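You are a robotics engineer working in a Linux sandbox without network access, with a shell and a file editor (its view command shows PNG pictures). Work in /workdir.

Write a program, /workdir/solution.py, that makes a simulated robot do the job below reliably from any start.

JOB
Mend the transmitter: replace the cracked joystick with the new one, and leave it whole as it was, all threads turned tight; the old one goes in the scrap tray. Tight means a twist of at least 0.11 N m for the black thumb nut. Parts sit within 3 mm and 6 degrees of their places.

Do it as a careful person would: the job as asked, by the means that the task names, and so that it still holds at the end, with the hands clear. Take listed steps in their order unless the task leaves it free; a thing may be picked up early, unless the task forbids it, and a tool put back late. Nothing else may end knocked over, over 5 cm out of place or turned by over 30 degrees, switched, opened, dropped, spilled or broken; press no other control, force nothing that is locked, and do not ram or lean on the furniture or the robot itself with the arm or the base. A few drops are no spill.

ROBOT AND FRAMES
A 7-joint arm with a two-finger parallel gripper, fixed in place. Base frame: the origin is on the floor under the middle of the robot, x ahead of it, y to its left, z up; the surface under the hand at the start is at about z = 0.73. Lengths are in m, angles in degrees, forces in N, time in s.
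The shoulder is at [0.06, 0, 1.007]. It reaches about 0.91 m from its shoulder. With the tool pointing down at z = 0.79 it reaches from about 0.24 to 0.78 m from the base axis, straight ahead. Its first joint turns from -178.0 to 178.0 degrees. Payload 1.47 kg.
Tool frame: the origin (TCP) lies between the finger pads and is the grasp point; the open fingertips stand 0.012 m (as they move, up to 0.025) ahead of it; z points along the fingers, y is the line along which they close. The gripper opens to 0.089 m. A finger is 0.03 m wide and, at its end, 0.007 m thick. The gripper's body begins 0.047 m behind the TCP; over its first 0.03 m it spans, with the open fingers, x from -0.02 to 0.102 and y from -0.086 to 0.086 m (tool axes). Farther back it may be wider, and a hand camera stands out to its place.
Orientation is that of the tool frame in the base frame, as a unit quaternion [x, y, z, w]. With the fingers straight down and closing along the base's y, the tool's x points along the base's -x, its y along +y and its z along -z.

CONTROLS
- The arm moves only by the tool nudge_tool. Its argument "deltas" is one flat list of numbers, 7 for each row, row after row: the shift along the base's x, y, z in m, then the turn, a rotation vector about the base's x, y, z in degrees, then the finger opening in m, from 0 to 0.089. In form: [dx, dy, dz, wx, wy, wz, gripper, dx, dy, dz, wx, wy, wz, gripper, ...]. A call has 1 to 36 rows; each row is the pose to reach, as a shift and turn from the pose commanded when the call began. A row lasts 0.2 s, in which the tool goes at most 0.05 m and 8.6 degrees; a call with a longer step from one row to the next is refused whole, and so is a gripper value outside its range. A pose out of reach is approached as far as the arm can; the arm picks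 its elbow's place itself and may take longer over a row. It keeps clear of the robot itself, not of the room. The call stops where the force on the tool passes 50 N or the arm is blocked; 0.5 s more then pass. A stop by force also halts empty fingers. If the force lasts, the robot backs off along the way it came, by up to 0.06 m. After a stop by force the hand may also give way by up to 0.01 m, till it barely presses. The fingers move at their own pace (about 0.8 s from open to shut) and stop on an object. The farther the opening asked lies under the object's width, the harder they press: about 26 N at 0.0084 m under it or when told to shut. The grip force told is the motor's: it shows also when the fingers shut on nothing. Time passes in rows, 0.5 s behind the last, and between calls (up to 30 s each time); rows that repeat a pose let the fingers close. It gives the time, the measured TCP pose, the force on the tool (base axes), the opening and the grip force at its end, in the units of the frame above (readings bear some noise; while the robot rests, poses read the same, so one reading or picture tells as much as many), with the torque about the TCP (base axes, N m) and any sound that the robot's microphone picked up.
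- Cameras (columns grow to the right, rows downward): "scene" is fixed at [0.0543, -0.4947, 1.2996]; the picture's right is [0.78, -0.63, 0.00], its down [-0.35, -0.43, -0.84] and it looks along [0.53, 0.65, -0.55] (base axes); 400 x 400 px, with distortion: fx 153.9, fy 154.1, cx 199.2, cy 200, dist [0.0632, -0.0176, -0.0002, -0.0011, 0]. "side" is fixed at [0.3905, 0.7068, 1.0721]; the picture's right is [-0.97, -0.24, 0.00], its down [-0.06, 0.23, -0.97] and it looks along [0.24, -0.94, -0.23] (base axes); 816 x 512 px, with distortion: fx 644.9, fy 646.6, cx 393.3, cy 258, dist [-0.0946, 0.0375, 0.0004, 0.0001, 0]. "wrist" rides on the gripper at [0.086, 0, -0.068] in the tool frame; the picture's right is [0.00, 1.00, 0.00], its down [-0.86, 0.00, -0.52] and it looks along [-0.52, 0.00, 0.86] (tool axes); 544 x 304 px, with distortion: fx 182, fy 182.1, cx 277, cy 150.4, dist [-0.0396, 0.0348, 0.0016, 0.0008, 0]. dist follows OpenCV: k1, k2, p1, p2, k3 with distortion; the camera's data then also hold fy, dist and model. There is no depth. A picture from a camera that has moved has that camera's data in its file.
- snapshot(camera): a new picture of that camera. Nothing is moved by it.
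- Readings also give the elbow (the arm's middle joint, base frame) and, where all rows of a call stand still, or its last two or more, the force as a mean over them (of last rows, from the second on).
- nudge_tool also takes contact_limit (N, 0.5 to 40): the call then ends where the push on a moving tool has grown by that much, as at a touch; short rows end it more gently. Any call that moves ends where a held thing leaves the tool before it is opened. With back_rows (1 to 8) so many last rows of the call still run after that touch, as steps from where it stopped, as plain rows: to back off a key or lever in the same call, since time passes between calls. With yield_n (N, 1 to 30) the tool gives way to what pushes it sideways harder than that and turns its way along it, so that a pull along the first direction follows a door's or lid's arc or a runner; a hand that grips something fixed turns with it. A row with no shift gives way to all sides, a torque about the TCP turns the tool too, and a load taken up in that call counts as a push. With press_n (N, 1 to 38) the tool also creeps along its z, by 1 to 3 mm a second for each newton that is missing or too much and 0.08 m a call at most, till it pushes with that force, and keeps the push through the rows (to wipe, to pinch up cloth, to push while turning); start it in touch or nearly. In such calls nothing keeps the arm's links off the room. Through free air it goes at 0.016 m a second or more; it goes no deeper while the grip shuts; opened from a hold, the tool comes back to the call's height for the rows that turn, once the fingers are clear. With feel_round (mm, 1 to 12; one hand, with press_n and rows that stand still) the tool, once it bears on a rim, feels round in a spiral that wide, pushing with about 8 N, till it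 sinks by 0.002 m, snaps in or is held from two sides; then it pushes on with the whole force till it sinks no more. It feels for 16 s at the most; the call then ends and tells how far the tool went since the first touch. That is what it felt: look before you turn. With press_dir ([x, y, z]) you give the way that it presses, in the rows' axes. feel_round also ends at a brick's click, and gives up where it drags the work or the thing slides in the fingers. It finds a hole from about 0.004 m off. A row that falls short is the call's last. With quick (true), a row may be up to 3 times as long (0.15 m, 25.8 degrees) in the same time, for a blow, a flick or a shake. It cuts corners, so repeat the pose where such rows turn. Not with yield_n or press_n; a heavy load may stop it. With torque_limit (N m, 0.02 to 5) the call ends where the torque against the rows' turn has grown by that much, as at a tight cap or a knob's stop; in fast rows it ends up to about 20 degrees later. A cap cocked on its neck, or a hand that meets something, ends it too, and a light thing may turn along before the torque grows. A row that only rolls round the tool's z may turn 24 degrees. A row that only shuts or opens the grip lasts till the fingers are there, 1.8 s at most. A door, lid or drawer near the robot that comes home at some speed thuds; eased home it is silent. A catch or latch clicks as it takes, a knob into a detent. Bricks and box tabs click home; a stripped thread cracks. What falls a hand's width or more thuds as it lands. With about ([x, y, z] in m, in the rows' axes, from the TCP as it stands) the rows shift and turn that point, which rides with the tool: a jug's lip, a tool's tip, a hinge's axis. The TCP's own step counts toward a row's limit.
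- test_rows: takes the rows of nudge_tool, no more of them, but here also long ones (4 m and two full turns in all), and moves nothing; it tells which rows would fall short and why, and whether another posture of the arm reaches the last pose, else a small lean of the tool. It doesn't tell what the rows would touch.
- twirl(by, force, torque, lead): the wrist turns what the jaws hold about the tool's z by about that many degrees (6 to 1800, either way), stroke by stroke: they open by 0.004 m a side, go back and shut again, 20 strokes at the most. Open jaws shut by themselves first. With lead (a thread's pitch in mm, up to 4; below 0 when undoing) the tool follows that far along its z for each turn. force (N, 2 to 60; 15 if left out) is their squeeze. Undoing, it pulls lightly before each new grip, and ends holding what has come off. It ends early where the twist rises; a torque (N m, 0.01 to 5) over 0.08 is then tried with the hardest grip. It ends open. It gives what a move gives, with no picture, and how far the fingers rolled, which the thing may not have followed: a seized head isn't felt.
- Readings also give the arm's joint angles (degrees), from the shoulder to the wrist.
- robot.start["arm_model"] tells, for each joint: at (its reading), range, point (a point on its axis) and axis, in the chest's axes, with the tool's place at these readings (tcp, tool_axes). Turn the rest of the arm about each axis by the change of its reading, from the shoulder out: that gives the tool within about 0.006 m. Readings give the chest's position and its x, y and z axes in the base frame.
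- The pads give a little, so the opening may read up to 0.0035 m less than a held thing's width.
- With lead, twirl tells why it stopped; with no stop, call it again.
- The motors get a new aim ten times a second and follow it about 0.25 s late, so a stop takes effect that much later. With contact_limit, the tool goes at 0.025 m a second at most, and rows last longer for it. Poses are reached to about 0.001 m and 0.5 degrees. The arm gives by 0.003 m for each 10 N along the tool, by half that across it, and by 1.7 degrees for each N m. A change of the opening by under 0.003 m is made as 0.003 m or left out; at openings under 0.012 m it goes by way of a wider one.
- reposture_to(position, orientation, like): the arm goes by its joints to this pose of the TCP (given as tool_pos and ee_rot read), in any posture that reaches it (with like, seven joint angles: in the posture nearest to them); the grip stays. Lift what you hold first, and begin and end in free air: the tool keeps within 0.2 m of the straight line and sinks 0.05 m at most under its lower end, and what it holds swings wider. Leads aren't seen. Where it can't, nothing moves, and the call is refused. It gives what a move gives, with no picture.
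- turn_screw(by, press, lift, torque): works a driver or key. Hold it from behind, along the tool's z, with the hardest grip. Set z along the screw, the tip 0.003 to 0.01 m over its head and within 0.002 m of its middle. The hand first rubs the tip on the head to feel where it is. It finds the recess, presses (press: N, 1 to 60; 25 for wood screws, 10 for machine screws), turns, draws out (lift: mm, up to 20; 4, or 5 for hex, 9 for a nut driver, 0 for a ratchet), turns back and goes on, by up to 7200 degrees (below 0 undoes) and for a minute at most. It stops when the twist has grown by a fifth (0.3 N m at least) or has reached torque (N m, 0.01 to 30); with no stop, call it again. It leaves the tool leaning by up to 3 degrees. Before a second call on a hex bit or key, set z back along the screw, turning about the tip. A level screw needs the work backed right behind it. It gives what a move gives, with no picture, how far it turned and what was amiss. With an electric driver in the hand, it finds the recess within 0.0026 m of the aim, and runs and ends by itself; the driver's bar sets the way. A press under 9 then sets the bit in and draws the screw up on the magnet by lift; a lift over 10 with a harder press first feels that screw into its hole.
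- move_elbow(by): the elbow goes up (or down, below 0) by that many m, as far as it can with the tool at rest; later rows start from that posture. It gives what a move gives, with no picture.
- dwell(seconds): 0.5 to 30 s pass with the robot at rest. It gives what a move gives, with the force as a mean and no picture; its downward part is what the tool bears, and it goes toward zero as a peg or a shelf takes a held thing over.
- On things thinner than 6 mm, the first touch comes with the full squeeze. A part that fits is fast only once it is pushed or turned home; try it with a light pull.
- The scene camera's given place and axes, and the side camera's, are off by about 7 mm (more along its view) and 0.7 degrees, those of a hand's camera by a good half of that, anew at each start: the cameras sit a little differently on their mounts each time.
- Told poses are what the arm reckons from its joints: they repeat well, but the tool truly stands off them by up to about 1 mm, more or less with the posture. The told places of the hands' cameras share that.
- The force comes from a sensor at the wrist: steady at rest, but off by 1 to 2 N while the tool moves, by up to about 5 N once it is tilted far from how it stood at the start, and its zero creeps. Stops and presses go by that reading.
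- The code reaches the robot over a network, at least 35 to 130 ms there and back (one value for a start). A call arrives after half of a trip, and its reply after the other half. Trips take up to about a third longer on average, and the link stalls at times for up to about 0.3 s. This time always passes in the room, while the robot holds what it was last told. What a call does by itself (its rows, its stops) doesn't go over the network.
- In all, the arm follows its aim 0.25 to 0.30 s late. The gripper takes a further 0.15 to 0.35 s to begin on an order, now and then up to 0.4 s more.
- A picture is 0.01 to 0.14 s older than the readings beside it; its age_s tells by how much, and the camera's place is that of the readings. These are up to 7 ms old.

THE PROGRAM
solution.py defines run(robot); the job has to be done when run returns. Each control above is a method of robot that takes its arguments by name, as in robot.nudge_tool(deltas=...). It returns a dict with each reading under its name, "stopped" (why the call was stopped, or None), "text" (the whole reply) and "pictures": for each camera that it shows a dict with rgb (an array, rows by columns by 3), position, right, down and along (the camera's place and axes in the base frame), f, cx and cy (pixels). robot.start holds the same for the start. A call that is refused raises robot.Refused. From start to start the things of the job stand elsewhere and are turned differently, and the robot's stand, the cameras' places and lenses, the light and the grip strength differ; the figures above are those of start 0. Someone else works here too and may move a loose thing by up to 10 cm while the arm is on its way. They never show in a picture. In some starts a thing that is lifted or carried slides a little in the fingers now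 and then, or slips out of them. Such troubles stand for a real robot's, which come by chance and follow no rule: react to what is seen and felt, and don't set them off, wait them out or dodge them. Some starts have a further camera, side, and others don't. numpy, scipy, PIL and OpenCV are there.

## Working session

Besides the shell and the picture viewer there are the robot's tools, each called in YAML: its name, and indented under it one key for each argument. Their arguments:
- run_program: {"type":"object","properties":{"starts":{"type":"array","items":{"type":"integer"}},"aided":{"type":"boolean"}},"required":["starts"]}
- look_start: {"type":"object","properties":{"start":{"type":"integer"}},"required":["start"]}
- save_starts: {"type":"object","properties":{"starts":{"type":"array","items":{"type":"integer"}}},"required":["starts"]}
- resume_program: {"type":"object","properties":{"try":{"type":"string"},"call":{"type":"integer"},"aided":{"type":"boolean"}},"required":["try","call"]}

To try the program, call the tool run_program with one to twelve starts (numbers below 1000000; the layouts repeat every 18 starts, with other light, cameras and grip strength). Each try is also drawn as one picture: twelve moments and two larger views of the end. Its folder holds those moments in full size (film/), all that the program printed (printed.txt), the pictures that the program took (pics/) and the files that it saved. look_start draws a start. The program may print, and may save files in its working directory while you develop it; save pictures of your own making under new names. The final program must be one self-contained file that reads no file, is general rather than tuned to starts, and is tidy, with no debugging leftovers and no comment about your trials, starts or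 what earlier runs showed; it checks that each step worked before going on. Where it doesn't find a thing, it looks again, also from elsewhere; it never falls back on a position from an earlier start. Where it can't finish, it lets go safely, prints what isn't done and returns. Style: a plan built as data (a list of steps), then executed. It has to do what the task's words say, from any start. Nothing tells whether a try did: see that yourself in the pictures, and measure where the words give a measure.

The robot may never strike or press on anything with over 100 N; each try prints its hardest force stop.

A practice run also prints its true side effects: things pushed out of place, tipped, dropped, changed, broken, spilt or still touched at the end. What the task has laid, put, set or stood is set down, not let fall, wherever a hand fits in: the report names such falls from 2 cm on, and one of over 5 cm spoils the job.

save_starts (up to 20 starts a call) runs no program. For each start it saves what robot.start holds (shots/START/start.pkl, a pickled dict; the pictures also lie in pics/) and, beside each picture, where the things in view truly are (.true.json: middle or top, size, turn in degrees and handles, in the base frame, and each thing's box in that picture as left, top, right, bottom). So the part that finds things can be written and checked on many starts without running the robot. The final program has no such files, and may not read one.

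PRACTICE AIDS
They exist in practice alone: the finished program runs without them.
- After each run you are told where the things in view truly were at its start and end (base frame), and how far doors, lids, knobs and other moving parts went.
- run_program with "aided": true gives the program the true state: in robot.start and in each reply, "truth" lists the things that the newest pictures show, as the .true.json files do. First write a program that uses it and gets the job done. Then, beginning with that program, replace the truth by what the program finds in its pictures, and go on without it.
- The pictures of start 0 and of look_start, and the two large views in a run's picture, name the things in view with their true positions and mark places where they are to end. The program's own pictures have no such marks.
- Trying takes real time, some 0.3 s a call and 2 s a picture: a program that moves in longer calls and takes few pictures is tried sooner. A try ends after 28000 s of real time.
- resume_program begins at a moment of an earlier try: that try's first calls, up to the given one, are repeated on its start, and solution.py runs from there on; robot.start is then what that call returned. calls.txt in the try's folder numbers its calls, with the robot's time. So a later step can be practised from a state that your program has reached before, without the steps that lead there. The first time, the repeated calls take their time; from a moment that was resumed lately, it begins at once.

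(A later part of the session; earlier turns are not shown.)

```bash
cd /workdir && cat solution.py
```

```text
"""Mend a transmitter: swap its cracked joystick for the new one.

All things are found with the wrist camera, by fitting their outlines to the edges in its
pictures. Poses are 4 x 4 matrices in the base frame; lengths are in m, angles in degrees.
"""
import contextlib
import copy
import itertools
import math
from collections import namedtuple

import cv2
import numpy as np
from scipy.spatial.transform import Rotation

# ---------------------------------------------------------------- dimensions

TABLE_GUESS = 0.73          # refined by touch
SHOULDER = np.array([0.06, 0.0, 1.007])
WRIST_TO_TCP = 0.247
WRIST_REACH = 0.705         # from the shoulder, with the elbow still bent a little
CAMERA_AT = (0.0865, 0.0, -0.0678)
CAMERA_PITCH = 31.16

# The transmitter's frame lies on its top face, midway between the studs; x runs to the antenna
# and y to the left stud. The frame of a loose part lies in the middle of its underside, and the
# jaws take the part along its y.
CASE_HEIGHT = 0.040
STUD_Y, STUD_HEIGHT = 0.075, 0.024
POCKET_Y, POCKET_DEPTH = 0.038, 0.016
PLATE_THICKNESS = 0.013
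NUT_HEIGHT = 0.013
THREAD_PITCH = 0.8          # mm
LEFT, RIGHT = 1, -1


class Trouble(Exception):
    """A step went wrong."""


class FellShort(Trouble):
    """The arm's joints did not let it get to a pose."""


# ---------------------------------------------------------------- poses

def frame(position=(0, 0, 0), turn=(0, 0, 0)):
    """The pose with this position and rotation vector."""
    pose = np.eye(4)
    pose[:3, :3] = Rotation.from_rotvec(turn, degrees=True).as_matrix()
    pose[:3, 3] = position
    return pose


def flat(x=0.0, y=0.0, z=0.0, yaw=0.0):
    return frame((x, y, z), (0, 0, yaw))


def pointing_down(position, yaw, lean=0.0):
    """A tool pose with the camera's side toward yaw, and the fingers swung that way by lean."""
    return frame(position, (0, 0, yaw)) @ frame(turn=(180, 0, 0)) @ frame(turn=(0, lean, 0))


def raised(pose, by):
    return flat(z=by) @ pose


def at_height(pose, z):
    return raised(pose, z - pose[2, 3])


def inverse(pose):
    return np.linalg.inv(pose)


def carried(pose, points):
    return np.asarray(points) @ pose[:3, :3].T + pose[:3, 3]


def turn_of(pose):
    return Rotation.from_matrix(pose[:3, :3]).as_rotvec(degrees=True)


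def yaw_of(pose):
    return math.degrees(math.atan2(pose[1, 0], pose[0, 0]))


def tilt_of(pose):
    """The angle between a pose's z and straight up."""
    return math.degrees(math.acos(np.clip(pose[2, 2], -1, 1)))


def levelled(pose):
    return flat(*pose[:3, 3], yaw_of(pose))


def mismatch(a, b):
    """The distance and the angle between two poses."""
    step = inverse(a) @ b
    return np.linalg.norm(step[:3, 3]), np.linalg.norm(turn_of(step))


def wrapped(angle, period=360.0):
    return (angle + period / 2) % period - period / 2


def heading(angle):
    return np.array([math.cos(math.radians(angle)), math.sin(math.radians(angle)), 0.0])


def azimuth(point):
    return math.degrees(math.atan2(point[1] - SHOULDER[1], point[0] - SHOULDER[0]))


def fingertip(gap):
    """How far the fingertips stand ahead of the TCP; they swing on links as the jaws open."""
    return math.sqrt(0.055 ** 2 - (gap / 2 - 0.0089) ** 2) - 0.030


# ---------------------------------------------------------------- outlines

# Colour weights that fall across an edge, from its inside to its outside.
LIGHT = np.array([1.0, 1.0, 1.0]) / 3
ORANGE = np.array([1.0, 0.0, -1.0])
TEAL = np.array([-1.0, 1.0, 0.0])
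RED = np.array([1.0, -1.0, 0.0])
TAN = np.array([0.0, -0.3, -0.8])
BLACK = np.array([-0.6, -0.3, -0.1])
# The two faces that meet at a level edge, each by the outward and upward parts of its normal.
# An edge shows where just one of them is turned to the camera.
MARK = ((0, 1), (0, 0))
UNDERSIDE = ((0, -1), (0, 0))
RIM = ((0, 1), (1, 0))
FOOT = ((0, -1), (1, 0))
UP = np.array([0.0, 0.0, 1.0])

Outline = namedtuple("Outline", "points normals tangents colours faces")


def loop(centre, half, radius, colour, faces=MARK, step=0.003):
    """Samples along a level rectangle with rounded corners."""
    core, rows = np.array(half) - radius, []
    for quarter in range(4):
        normal, along = heading(90 * quarter)[:2], heading(90 * quarter + 90)[:2]
        count = int(2 * core[1 - quarter % 2] / step)
        for i in range(count):
            rows.append([*(normal + along * (2 * i + 1 - count) / count) * core, *normal])
        count = math.ceil(radius * math.pi / 2 / step)
        for i in range(count):
            rows.append([*(normal + along) * core, *heading(90 * (quarter + (i + 0.5) / count))[:2]])
    rows, level = np.array(rows), np.zeros(len(rows))
    outward = np.c_[rows[:, 2:], level]
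    points = np.c_[rows[:, :2], level] + radius * outward + centre
    normals = np.stack([out * outward + up * UP for out, up in faces], 1)
    return Outline(points, normals.sum(1) / math.sqrt(2) if any(faces[1]) else outward, np.cross(UP, outward),
                   np.tile(colour, (len(rows), 1)), normals)


def circle(centre, radius, colour, faces=MARK, step=0.003):
    return loop(centre, (radius, radius), radius, colour, faces, step)


def uprights(half, radius, low, high, colour, step):
    """Samples along the upright edges of a box; a rounded corner counts as four of them."""
    spread = 22.5 if radius else 90
    samples = [(np.sign(heading(angle)) * (half[0] - radius, half[1] - radius, 0) + radius * heading(angle) + z * UP,
                heading(angle), UP, colour, (heading(angle - spread / 2), heading(angle + spread / 2)))
               for angle in np.arange(spread / 2, 360, spread) for z in np.arange(low + step / 2, high, step)]
    return Outline(*(np.array(column) for column in zip(*samples)))


def joined(*outlines):
    return Outline(*(np.concatenate(column) for column in zip(*outlines)))


def solid(half, radius, low, high, colour, step):
    """The edges of a box that can show against what lies behind it."""
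    return joined(loop((0, 0, low), half, radius, colour, FOOT, step), uprights(half, radius, low, high, colour, step),
                  loop((0, 0, high), half, radius, colour, RIM, step))


CASE = joined(
    loop((-0.0568, 0, 0), (0.0187, 0.0376), 0, -LIGHT),
    loop((-0.0568, 0, 0.0006), (0.0147, 0.0332), 0, LIGHT),
    *(loop((x, y, 0), (0.00435, 0.0098), 0.00435, -LIGHT)
      for x in (-0.0478, -0.0628) for y in (-0.05985, 0.05985)),
    loop((-0.0219, 0, -0.00115), (0.0677, 0.09265), 0.0167, LIGHT, RIM, 0.005))
TRAY = joined(
    loop((0, 0, 0.024), (0.055, 0.065), 0, RED, RIM, 0.005),
    loop((0, 0, 0), (0.055, 0.065), 0, RED, FOOT, 0.005))

PLATE_FACE = joined(
    loop((0, 0, 0.0121), (0.0284, 0.0879), 0.0088, ORANGE, RIM),
    *(circle((0, y, 0.0129), 0.0192, -ORANGE) for y in (-POCKET_Y, POCKET_Y)))
CASE_AND_PLATE = joined(CASE, PLATE_FACE)
PLATE = joined(
    PLATE_FACE, *(circle((0, y, 0.0129), 0.0023, -ORANGE, step=0.0012) for y in (-STUD_Y, STUD_Y)))
PLATE_BODY = solid((0.0284, 0.0879), 0.0088, 0.0005, 0.0121, ORANGE, 0.009)
PLATE_MARKS = joined(
    PLATE, loop((0, 0, 0.0305), (0.0122, 0.004), 0.003, -ORANGE, step=0.001),
    *(circle((0, y, 0), 0.0192, -ORANGE, UNDERSIDE) for y in (-POCKET_Y, POCKET_Y)))

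NUT_HOLE = circle((0, 0, NUT_HEIGHT), 0.00238, -3 * LIGHT, step=0.001)
NUT_RIM = circle((0, 0, 0.0127), 0.00833, BLACK, RIM, 0.0015)
NUT = joined(NUT_HOLE, NUT_RIM)
NUT_BODY = joined(
    circle((0, 0, 0), 0.0060, BLACK, ((0, -1), (0.8, -0.6)), 0.002),
    circle((0, 0, 0.0035), 0.0085, BLACK, ((0.8, -0.6), (1, 0)), 0.002),
    uprights((0.0086, 0.0086), 0.0086, 0.0035, 0.0127, BLACK, 0.002), NUT_RIM)
NUT_MARKS = joined(NUT_HOLE, circle((0, 0, 0), 0.00238, -3 * LIGHT, UNDERSIDE, 0.001))


def joystick_face(colour):
    return joined(
        circle((0, 0, 0.0288), 0.0130, -colour, step=0.002),
        circle((0, 0, 0.0288), 0.0186, colour, step=0.003),
        circle((0, 0, 0.0556), 0.0045, colour, RIM, 0.0015),
        *(circle((x, y, 0.0264), 0.0021, LIGHT, step=0.0012)
          for x in (-0.0184, 0.0184) for y in (-0.0184, 0.0184)))


def joystick_body(colour, stick_colour):
    return joined(solid((0.023, 0.023), 0, 0, 0.026, colour, 0.004),
                  solid((0.0045, 0.0045), 0.0045, 0.043, 0.0556, stick_colour, 0.004))


# ---------------------------------------------------------------- pictures

Fit = namedtuple("Fit", "pose score mount samples")

CAMERA_IN_TOOL = frame(CAMERA_AT, (0, -CAMERA_PITCH, 0)) @ flat(yaw=90)


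def shown(outline, eye):
    """Which samples show from a place, or from each of several, given in the outline's frame."""
    first, second = (eye @ face.T > np.sum(face * outline.points, 1) for face in outline.faces.transpose(1, 0, 2))
    return first != second


class View:
    """A picture of the wrist camera; mount is the camera's offset from its told place."""

    def __init__(self, picture, gap, mount):
        self.rgb = np.asarray(picture["rgb"], np.float32)
        self.told = np.eye(4)
        axes = np.array([picture["right"], picture["down"], picture["along"]]).T
        self.told[:3, :3] = Rotation.from_matrix(axes).as_matrix()
        self.told[:3, 3] = picture["position"]
        self.tool = self.told @ inverse(CAMERA_IN_TOOL)
        self.mount = mount
        self.focal = np.array([picture["f"], picture.get("fy", picture["f"])])
        self.centre = np.array([picture["cx"], picture["cy"]])
        self.distortion = picture.get("dist", (0, 0, 0, 0, 0))
        self.clear = np.zeros(self.rgb.shape[:2], np.uint8)
        self.clear[3:-3, 3:-3] = 1
        self._hide_hand(gap)

    def project(self, points, mount=None):
        """The pixels of points; those behind or far beside the camera come out off the picture."""
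        local = carried(inverse(self.told @ (self.mount if mount is None else mount)), points)
        depth = np.maximum(local[..., 2], 1e-3)
        x, y = (np.clip(local[..., i] / depth, -3, 3) for i in (0, 1))
        k1, k2, p1, p2, k3 = self.distortion
        r2 = x * x + y * y
        gain = 1 + r2 * (k1 + r2 * (k2 + r2 * k3))
        bent = np.stack([x * gain + 2 * p1 * x * y + p2 * (r2 + 2 * x * x),
                         y * gain + 2 * p2 * x * y + p1 * (r2 + 2 * y * y)], -1)
        return np.where(local[..., 2:] > 1e-3, bent * self.focal + self.centre, -1e3)

    def _hide_hand(self, gap):
        inner, tip = gap / 2, fingertip(gap) + 0.0005
        pad = [(inner, tip), (inner + 0.008, tip), (inner, tip - 0.04), (inner + 0.012, tip - 0.04)]
        links = [(inner, tip - 0.045), (inner + 0.018, tip - 0.036), (0.056, -0.047), (0.01, -0.05)]
        palm = [(0, -0.046), (0.07, -0.046), (0, -0.055), (0.07, -0.055)]
        for side in (-1, 1):
            for section, front in ((pad, 0.0155), (links, 0.0155), (palm, 0.022)):
                self._hide(carried(self.tool, [(x, side * y, z) for y, z in section for x in (-0.0155, front)]))

    def _hide(self, points):
        pixels = self.project(points)
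        pixels = pixels[pixels[:, 0] != -1e3].round().astype(np.int32)
        if len(pixels):
            cv2.fillConvexPoly(self.clear, cv2.convexHull(pixels), 0)

    def without(self, blocks):
        """This view with the pixels on and just round some boxes left out of account."""
        view = copy.copy(self)
        view.clear = self.clear.copy()
        for block in blocks:
            view._hide(block._replace(half=np.add(block.half, 0.002)).points(0.03))
        return view

    @staticmethod
    def _sample(image, pixels, how):
        grid = np.clip(pixels, -1e3, 1e4).astype(np.float32).reshape(len(pixels), -1, 2)
        return cv2.remap(image, grid, None, how).reshape(pixels.shape[:-1] + image.shape[2:])

    def in_sight(self, pixels):
        return self._sample(self.clear, pixels, cv2.INTER_NEAREST) > 0

    def colours(self, points, image=None):
        """The colours at points, or an image's values there, and which of the points are in sight."""
        pixels = self.project(points)
        return self._sample(self.rgb if image is None else image, pixels, cv2.INTER_LINEAR), self.in_sight(pixels)

    def edges(self, outline, pose, mount, reach):
        """Seeks each sample's edge within reach pixels.

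        Gives the samples in sight, their edges' pixels and normals, and which edges are real.
        """
        points, normals = carried(pose, outline.points), outline.normals @ pose[:3, :3].T
        pixels = self.project(points, mount)
        seen = shown(outline, carried(inverse(pose), self.told[:3, 3])) & self.in_sight(pixels)
        if not seen.any():
            return outline.points[seen], pixels[seen], pixels[seen], seen[seen]
        points, normals, pixels = points[seen], normals[seen], pixels[seen]
        along = self.project(points + 1e-4 * outline.tangents[seen] @ pose[:3, :3].T, mount) - pixels
        along /= np.linalg.norm(along, axis=1, keepdims=True) + 1e-12
        across = along[:, ::-1] * (-1, 1)
        outward = self.project(points + 1e-4 * normals, mount) - pixels
        across *= np.sign(np.sum(across * outward, 1, keepdims=True))

        steps = np.arange(-reach - 2, reach + 2.1, 0.5)
        middle = pixels[:, None] + steps[:, None] * across[:, None]
        strip = sum(self._sample(self.rgb, middle + k * along[:, None], cv2.INTER_CUBIC)
                    for k in (-0.8, 0, 0.8)) / 3
        value = np.einsum("ijk,ik->ij", strip, outline.colours[seen])
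        fall = value[:, :-3] + 0.5 * (value[:, 1:-2] - value[:, 2:-1]) - value[:, 3:]
        steps = steps[1:-2] + 0.25
        peaks = (fall[:, 1:-1] >= fall[:, :-2]) & (fall[:, 1:-1] > fall[:, 2:]) & (fall[:, 1:-1] > 12)
        merit = peaks * fall[:, 1:-1] * np.exp(-0.5 * (steps[1:-1] / reach) ** 2)
        best, row = np.argmax(merit, 1), np.arange(len(merit))
        before, peak, after = (fall[row, best + k] for k in range(3))
        offset = steps[best + 1] + 0.25 * (before - after) / np.minimum(before - 2 * peak + after, -1e-6)
        return outline.points[seen], pixels + offset[:, None] * across, across, peaks[row, best]


def fit(views, outline, guess, slack, reaches=(5, 3, 2, 2), mount_slack=None):
    """Fits an outline's pose, and with mount_slack the camera's mount too.

    slack holds the likely errors of the guess: shifts along its axes, then turns about them.
    The score is the share of the samples in sight that lie on an edge.
    """
    scale = np.array([*slack, *(mount_slack or ())], float)

    def unpack(x):
        x, mount = x * scale, views[0].mount
        return guess @ frame(x[:3], x[3:6]), mount @ frame(x[6:9], x[9:]) if mount_slack else mount

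    def errors(x, found):
        pose, mount = unpack(x)
        return np.concatenate([np.sum((view.project(carried(pose, points), mount) - pixels) * across, 1)[real]
                               for view, (points, pixels, across, real) in zip(views, found)])

    x = np.zeros(len(scale))
    for reach in reaches:
        found = [view.edges(outline, *unpack(x), reach) for view in views]
< truncated lines 358-1316 >
...its limits.
        """
        kind, lean = part.kind, part.hold.lean
        blocks, hand = self.blocks(part) + self.occupied, hand_points(kind.width + 0.014)
        spine = lattice((0, -1, 0), (0, 1, 0), 0.5) * np.ptp(kind.boxes[0][0])

        def is_roomy(points):
            room = np.min([self.map.room[self.map.cells(points)]] + [block.distance(points) for block in blocks], 0)
            return room > kind.room

        points = self.map.points[np.abs(self.map.radius - 0.475) < (0.085 if lean else 0.155)][::3]
        points[:, 2] = self.table
        points = points[is_roomy(points)]
        wish = self.case @ part.parking
        for point in points[np.argsort(np.linalg.norm(points - wish[:3, 3], axis=1))]:
            for yaw in (azimuth(point) + 90, azimuth(point) - 90) if lean else (yaw_of(wish),):
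                pose = flat(*point, yaw)
                tool = raised(resting(kind, part.hold.tool, pose, lean) @ part.hold.tool, 0.008)
                if is_roomy(carried(pose, spine)).all() and self.map.clearance(carried(tool, hand), blocks) > 0.008:
                    return pose
        raise Trouble(f"there is no room for the {part.name}")

    def is_bare(self, view, block):
        rgb, seen = view.colours(grid_of(block.pose, np.add(block.half, 0.015), 0.003))
        return seen.sum() < 20 or table_colour(rgb[seen], np.median(rgb[seen], 0)).mean() > 0.95

    def set_down(self, pose, lean):
        """Sets the held part down at a pose under the hand, with the tool at a lean, and looks how it stands."""
        part = self.held
        goal = part.hand_at(pose, lean)
        self.occupied.append(blocks_of(part.kind, pose)[0])         # till the way down has proved free
        self.descend(raised(goal, 0.012))
        if self.lower(goal) > (0.008 if part.hold is part.holds[0] else 0.013):
            raise Trouble(f"the {part.name} came to rest on something")
        self.occupied.pop()
        self.let_go()
        part.pose, part.lost = pose, part.lost or tilt_of(part.pose) > 30
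        self.travel(part.hand_on(pose) @ frame(turn=(0, min(lean, 30), 0)))
        self.locate(part)

    def park(self):
        """Puts the held part on the table, as near to upright as the hand can lean."""
        part = self.held
        for _ in range(4):
            pose = self.free_place(part)
            self.travel(part.hand_at(pose, part.hold.lean))
            view = self.look()
            part.lost = part.hold is part.holds[0] and not self.check_grip(view)
            place = blocks_of(part.kind, pose)[0]
            if self.is_bare(self.past_held(view), place):
                break
            self.occupied.append(place)
        self.set_down(pose, part.hold.lean)

    def place_in_tray(self):
        """A pose on the tray's floor, square with its walls, and the lean that it takes to reach it."""
        outward = azimuth(self.tray[:3, 3])
        pose = flat(*self.tray[:2, 3], self.table + 0.003, outward + wrapped(yaw_of(self.tray) - outward, 90))
        pose = pose @ flat(-np.clip(np.linalg.norm(pose[:2, 3] - SHOULDER[:2]) - 0.66, 0, 0.02))
        lean = lean_to_reach((*pose[:2, 3], self.table + self.TRAVEL), yaw_of(pose))
        if lean is None:
            raise Trouble("the tray is out of reach")
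        return pose, lean

    # ------------------------------------------------------------ fitting

    def seating_goal(self, part, turn, first):
        """Looks, and gives the tool pose that puts the held part in its seat."""
        view = self.look()
        seen = self.check_grip(view)
        self.track(view)
        seat = self.seat_pose(part, turn)
        goal = seat @ inverse(part.in_hand)
        shift, angle = mismatch(goal, part.hand_on(seat))
        nut_slid = part.kind is NUT_KIND and mismatch(first, part.in_hand)[0] > 0.0009
        if not seen or shift > 0.007 or angle > 6 or nut_slid:
            raise Trouble(f"the {part.name} slid in the fingers")
        return goal

    def insert(self, part, turn=0.0, rest=0.0):
        """Lowers the held part into its seat, where it should come to rest that much over it."""
        first, hover = part.in_hand, part.kind.hover
        self.travel(self.seat_pose(part, turn) @ inverse(first))
        self.descend(raised(self.seating_goal(part, turn, first), hover))
        for _ in range(4):
            goal = raised(self.seating_goal(part, turn, first), rest)
            self.arm.move(raised(goal, hover - rest - 0.002))
            if self.lower(goal) > 0.0028:
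                self.arm.feel_round()
            off = self.arm.pose[:3, 3] - goal[:3, 3]
            if abs(off[2]) < 0.0028 and np.linalg.norm(off[:2]) < 0.004:
                return
            self.arm.move(at_height(self.arm.aim, goal[2, 3] + hover - rest), 0.005)
        raise Trouble(f"the {part.name} does not go into its seat")

    def height_of_nut(self, nut):
        """How far a nut on its stud stands over its seat, as seen from the hand."""
        view = self.look()
        self.track(view)
        found = best_of(fit([view], NUT_RIM, raised(self.seat_pose(nut), z), (0.0002, 0.0002, 0.003, 0.01, 0.01, 0.01))
                        for z in (0.0, 0.003, 0.006))
        if found.score < 0.5:
            raise Trouble(f"the {nut.name} is not seen on its stud")
        return found.pose[2, 3] - self.seat_pose(nut)[2, 3]

    # ------------------------------------------------------------ the steps

    def find_transmitter(self):
        self.arm.jaws(Arm.WIDE_OPEN)
        first, top = azimuth(self.arm.pose[:3, 3]), self.table + CASE_HEIGHT
        self.arm.unfold_to(self.overlook(first))
        for turn in (0, 35, -35, 70, -70):
            self.arm.move(self.overlook(first + turn))
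            view, look = self.look(), PLATE_KIND.look
            found = best_of(
                fit([view], CASE_AND_PLATE, at_height(patch, top) @ flat(yaw=end), (0.005, 0.005, 0.004, 0.3, 0.3, 3))
                for patch in blobs(view, is_orange, top + PLATE_THICKNESS, look.length, look.breadth)
                for end in (0, 180))
            if found.score > 0.75:
                self.case = at_height(levelled(found.pose), top)
                return
        raise Trouble("the transmitter is nowhere to be seen")

    def survey(self):
        self.overviews = self.views_from(self.overlook(azimuth(self.case[:3, 3]) + turn) for turn in (-24, 0, 24))
        self.map = TableMap(self.overviews, self.table)

    def feel_table(self):
        goal = self.free_place(self.parts["left nut"]) @ pointing_down((0, 0, 0), 0)
        self.arm.opening = 0.02
        self.travel(goal)
        self.arm.move(raised(goal, 0.09))
        for step in (0.002, 0.0005):
            if not self.arm.feel_to(goal, step, 3.0):
                raise Trouble("the table was not felt")
            level = self.arm.pose[2, 3] - fingertip(self.arm.gap)
            self.arm.move(raised(self.arm.aim, 0.003))
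        if abs(level - TABLE_GUESS) > 0.015:
            self.occupied.append(Block(levelled(goal), (0.02, 0.02), 0.02))
            raise Trouble("what was felt is not the table")
        self.table = level
        self.case = at_height(self.case, level + CASE_HEIGHT)

    def calibrate(self):
        stands = ((-0.04, 0.08, 0), (-0.02, -0.02, 90), (0, 0, 135),
                  (-0.04, -0.08, 0), (-0.02, 0.02, -90), (0, 0, -135))
        self.close_views = views = self.views_from(
            self.case @ pointing_down((x, y, self.TRAVEL - CASE_HEIGHT), yaw) for x, y, yaw in stands)
        found = fit(views, CASE_AND_PLATE, self.case, (0.01, 0.01, 1e-5, 0.05, 0.05, 3),
                    (14, 12, 9, 6, 4, 3, 2, 2), (0.005,) * 3 + (0.3,) * 3)
        if found.score < 0.8:
            raise Trouble("the pictures of the transmitter do not agree")
        self.case, self.mount = levelled(found.pose), found.mount
        for view in views + self.overviews:
            view.mount = self.mount
        self.pick_cracked(views)

    def pick_cracked(self, views):
        """The cracked joystick is the one whose ring lacks the colour of a sound one."""
        def soundness(side):
            ring = carried(self.case, circle((0, side * POCKET_Y, 0.0128), 0.016, TEAL).points)[None]
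            return np.mean([is_teal(view.colours(ring)[0]).mean() for view in views])

        side = min((LEFT, RIGHT), key=soundness)
        self.sound_seat = flat(0, -side * POCKET_Y, -POCKET_DEPTH)
        for name in ("old joystick", "new joystick"):
            self.parts[name].seat = flat(0, side * POCKET_Y, -POCKET_DEPTH, 90 * side)

    def find_spares(self):
        new = self.parts["new joystick"]
        if not any(self.spot(new, view) for view in reversed(self.overviews)):
            self.search(new.name, lambda view: self.spot(new, view), None)
        if not any(self.spot_tray(view) for view in self.overviews):
            self.search("tray", self.spot_tray, None)
        self.map = TableMap(self.overviews, self.table, self.blocks())

    def put_aside(self, name):
        part = self.parts[name]
        if part.lost:
            self.inspect(part)
        if (part.seated or not part.upright or part.pose[2, 3] > self.table + 0.002
                or self.case_block().beside(part.middle) < 0.04):
            self.take(part)
            self.park()

    def scrap(self, name):
        part = self.parts[name]
        self.take_plainly(part)
        for _ in range(4):
            pose, lean = self.place_in_tray()
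            self.travel(part.hand_at(pose, lean))
            view, before = self.look(), self.tray
            part.lost = not self.check_grip(view)
            if not self.spot_tray(self.past_held(view)):
                self.search("tray", self.spot_tray, self.tray)
            elif mismatch(before, self.tray)[0] < 0.01:
                break
        else:
            raise Trouble("the tray is not where it was seen")
        self.set_down(*self.place_in_tray())
        if not self.is_scrapped(part):
            raise Trouble(f"the {name} is not in the tray")

    def is_scrapped(self, part):
        return part.middle[2] < self.table + 0.035 and Block(self.tray, (0.035, 0.045), 0).beside(part.middle) == 0

    def fit_part(self, name):
        part = self.parts[name]
        self.travel(part.hand_on(self.seat_pose(part)))
        self.track(self.look())
        self.take_plainly(part)
        self.insert(part)
        self.let_go()
        self.rise()
        view = self.look()
        self.track(view)
        found = fit([view], part.kind.look.outline, self.seat_pose(part), (0.002, 0.002, 0.002, 2, 2, 3))
        shift, angle = mismatch(found.pose, self.seat_pose(part))
        part.seated = found.score > self.SEEN and shift < 0.002 and angle < 3
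        if not part.seated:
            part.lost = True
            raise Trouble(f"the {name} does not sit in its place")

    def screw_on(self, name):
        nut = self.parts[name]
        turn = self.turn_for(nut, -1)
        if nut.seated:
            self.hover_over_seat(nut, turn)
        else:
            self.take_plainly(nut)
            self.insert(nut, turn, rest=0.005)
            nut.seated, self.taken = True, None
        for _ in range(5):
            reply = self.arm.twirl(by=900, force=15, lead=THREAD_PITCH, torque=0.15)
            self.recentre(nut, turn)
            if "twist" in (reply["stopped"] or ""):
                break
        self.rise()
        if self.height_of_nut(nut) > 0.002:
            raise Trouble(f"the {name} has not run down")

    def tighten(self, name):
        """Turns the nut on in small steps, till it bears a twist well over tight or the fingers give no more."""
        nut = self.parts[name]
        self.hover_over_seat(nut, self.turn_for(nut, -1))
        zero, twists, borne = self.arm.twist, [], 0.0
        self.arm.jaws(0.0)
        while borne < 1.6 * self.TIGHT and len(twists) < 38:
            twists.append(self.arm.roll(4) - zero)
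            borne = max(borne, sum(twists[-3:]) / 3)
        self.arm.jaws(nut.kind.opening)
        self.rise()
        print(f"the {name} bears a twist of {borne:.2f} N m")
        if borne < 1.05 * self.TIGHT:
            raise Trouble(f"the {name} is not tight")

    def withdraw(self):
        self.rise()
        self.arm.opening = Arm.WIDE_OPEN
        self.arm.move(self.overlook(azimuth(self.case[:3, 3])))

    # ------------------------------------------------------------ after trouble

    def untangle(self):
        if self.arm.tangled:
            self.unfold()

    def put_by(self):
        if self.held:
            self.untangle()
            self.park()

    def let_down(self):
        """Lowers a part that found no place onto whatever lies under it."""
        if self.held:
            self.arm.feel_to(at_height(self.arm.aim, self.table), 0.003)

    def empty_hand(self):
        if self.taken:
            part, self.taken = self.taken, None
            part.pose, part.lost = self.arm.pose @ part.in_hand, not part.seated
        self.arm.jaws(min(max(self.arm.opening, self.arm.gap + 0.008), Arm.WIDE_OPEN))
        self.rise()


PLAN = [
    ("find the transmitter", Job.find_transmitter),
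    ("map the table", Job.survey),
    ("feel the table's height", Job.feel_table),
    ("calibrate the camera and tell the cracked joystick", Job.calibrate),
    ("find the new joystick and the tray", Job.find_spares),
    ("take the left nut off", Job.put_aside, "left nut"),
    ("take the right nut off", Job.put_aside, "right nut"),
    ("take the face plate off", Job.put_aside, "plate"),
    ("put the cracked joystick in the tray", Job.scrap, "old joystick"),
    ("fit the new joystick", Job.fit_part, "new joystick"),
    ("put the face plate back", Job.fit_part, "plate"),
    ("screw the left nut on", Job.screw_on, "left nut"),
    ("screw the right nut on", Job.screw_on, "right nut"),
    ("tighten the left nut", Job.tighten, "left nut"),
    ("tighten the right nut", Job.tighten, "right nut"),
    ("take the hand away", Job.withdraw),
]
ATTEMPTS = 7
# These leave the hand empty and high, with whatever it held set down; each does nothing where there is no need.
RECOVERY = [Job.put_by, Job.put_by, Job.put_by, Job.let_down, Job.empty_hand, Job.untangle]


def attempt(robot, title, action, *arguments):
    """Runs an action, and tells whether it went through."""
    try:
        action(*arguments)
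    except (Trouble, robot.Refused) as trouble:
        print(f"{title}: {trouble}")
        return False
    return True


def run(robot):
    job = Job(robot)
    for index, (title, action, *arguments) in enumerate(PLAN):
        for _ in range(ATTEMPTS):
            if attempt(robot, title, action, job, *arguments):
                break
            for remedy in RECOVERY:
                attempt(robot, "recover", remedy, job)
        else:
            print("not done:", "; ".join(step[0] for step in PLAN[index:]))
            return
    print("done: the transmitter is mended")
```

```bash
cd /workdir && sed -n 108,145p runs/034_start5001/calls.txt | cut -c1-260; echo; cat runs/034_start5001/printed.txt; echo ------; sed -n 108,150p runs/034_start40213/calls.txt | cut -c1-260; cat runs/034_start40213/printed.txt; ls runs/034_start40213/pics | grep png | tr '\n' ' '
```

```text
108 515.7 s nudge_tool
109 516.7 s nudge_tool
110 516.8 s snapshot
111 520.4 s nudge_tool
112 520.5 s snapshot
113 522.8 s nudge_tool
114 522.9 s snapshot
115 525.1 s nudge_tool
116 525.2 s snapshot
117 526.7 s nudge_tool
118 528.3 s nudge_tool
119 528.4 s snapshot
120 530.6 s nudge_tool
121 530.7 s snapshot
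122 534.8 s nudge_tool
123 535.6 s nudge_tool
124 535.7 s snapshot
125 537.3 s nudge_tool
126 538.9 s nudge_tool
127 540.7 s nudge_tool
128 543.3 s nudge_tool
129 543.4 s snapshot
130 546.3 s nudge_tool
131 547.1 s nudge_tool
132 548.1 s nudge_tool
133 548.2 s snapshot
134 551.0 s nudge_tool
135 551.1 s snapshot
136 553.9 s nudge_tool
137 554.0 s snapshot
138 556.8 s nudge_tool
139 556.9 s snapshot
140 559.7 s nudge_tool
141 559.8 s snapshot
142 571.0 s nudge_tool
143 573.1 s nudge_tool
144 574.1 s nudge_tool
145 574.2 s snapshot

fit the new joystick: the jaws shut to 0.0600 m, not on the part
the left nut bears a twist of 0.19 N m
the right nut bears a twist of 0.19 N m
done: the transmitter is mended
------
108 505.2 s nudge_tool
109 506.3 s nudge_tool
110 506.4 s snapshot
111 509.4 s nudge_tool
112 509.5 s snapshot
113 512.2 s nudge_tool
114 512.3 s snapshot
115 514.5 s nudge_tool
116 514.7 s snapshot
117 516.1 s nudge_tool
118 518.8 s nudge_tool
119 518.9 s snapshot
120 521.1 s nudge_tool
121 521.2 s snapshot
122 525.3 s nudge_tool
123 526.6 s nudge_tool
124 528.2 s nudge_tool
125 530.0 s nudge_tool
126 533.5 s nudge_tool
127 533.6 s snapshot
128 536.4 s nudge_tool
129 536.5 s snapshot
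130 538.8 s nudge_tool
131 538.9 s snapshot
132 542.7 s nudge_tool
133 542.9 s snapshot
134 544.5 s nudge_tool
135 546.1 s nudge_tool
136 548.0 s nudge_tool
137 550.8 s nudge_tool
138 550.9 s snapshot
139 553.9 s nudge_tool
140 554.7 s nudge_tool
141 555.9 s nudge_tool
142 556.0 s snapshot
143 558.9 s nudge_tool
144 559.0 s snapshot
145 561.8 s nudge_tool
146 561.9 s snapshot
147 564.8 s nudge_tool
148 564.9 s snapshot
149 567.7 s nudge_tool
150 567.8 s snapshot
fit the new joystick: the hand met something on its way down
fit the new joystick: the jaws shut to 0.0600 m, not on the part
the left nut bears a twist of 0.15 N m
the right nut bears a twist of 0.17 N m
done: the transmitter is mended
000_scene.png 000_side.png 000_wrist.png 005_wrist.png 007_wrist.png 009_wrist.png 012_wrist.png 023_wrist.png 025_wrist.png 028_wrist.png 031_wrist.png 033_wrist.png 036_wrist.png 038_wrist.png 057_wrist.png 066_wrist.png 069_wrist.png 087_wrist.png 096_wrist.png 098_wrist.png 105_wrist.png 112_wrist.png 114_wrist.png 119_wrist.png 122_wrist.png 129_wrist.png 131_wrist.png 133_wrist.png 135_wrist.png 138_wrist.png 140_wrist.png 147_wrist.png 149_wrist.png 151_wrist.png 153_wrist.png 158_wrist.png 163_wrist.png 165_wrist.png 167_wrist.png 169_wrist.png 171_wrist.png 175_wrist.png 178_wrist.png 180_wrist.png 182_wrist.png 184_wrist.png 187_wrist.png 189_wrist.png 191_wrist.png 195_wrist.png 198_wrist.png 200_wrist.png 205_wrist.png 207_wrist.png 209_wrist.png 211_wrist.png 214_wrist.png 217_wrist.png 220_wrist.png 222_wrist.png 227_wrist.png 229_wrist.png 231_wrist.png 233_wrist.png 237_wrist.png 240_wrist.png 242_wrist.png 257_wrist.png 260_wrist.png 262_wrist.png 264_wrist.png 267_wrist.png 270_wrist.png 272_wrist.png 286_wrist.png 288_wrist.png 334_wrist.png 
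```

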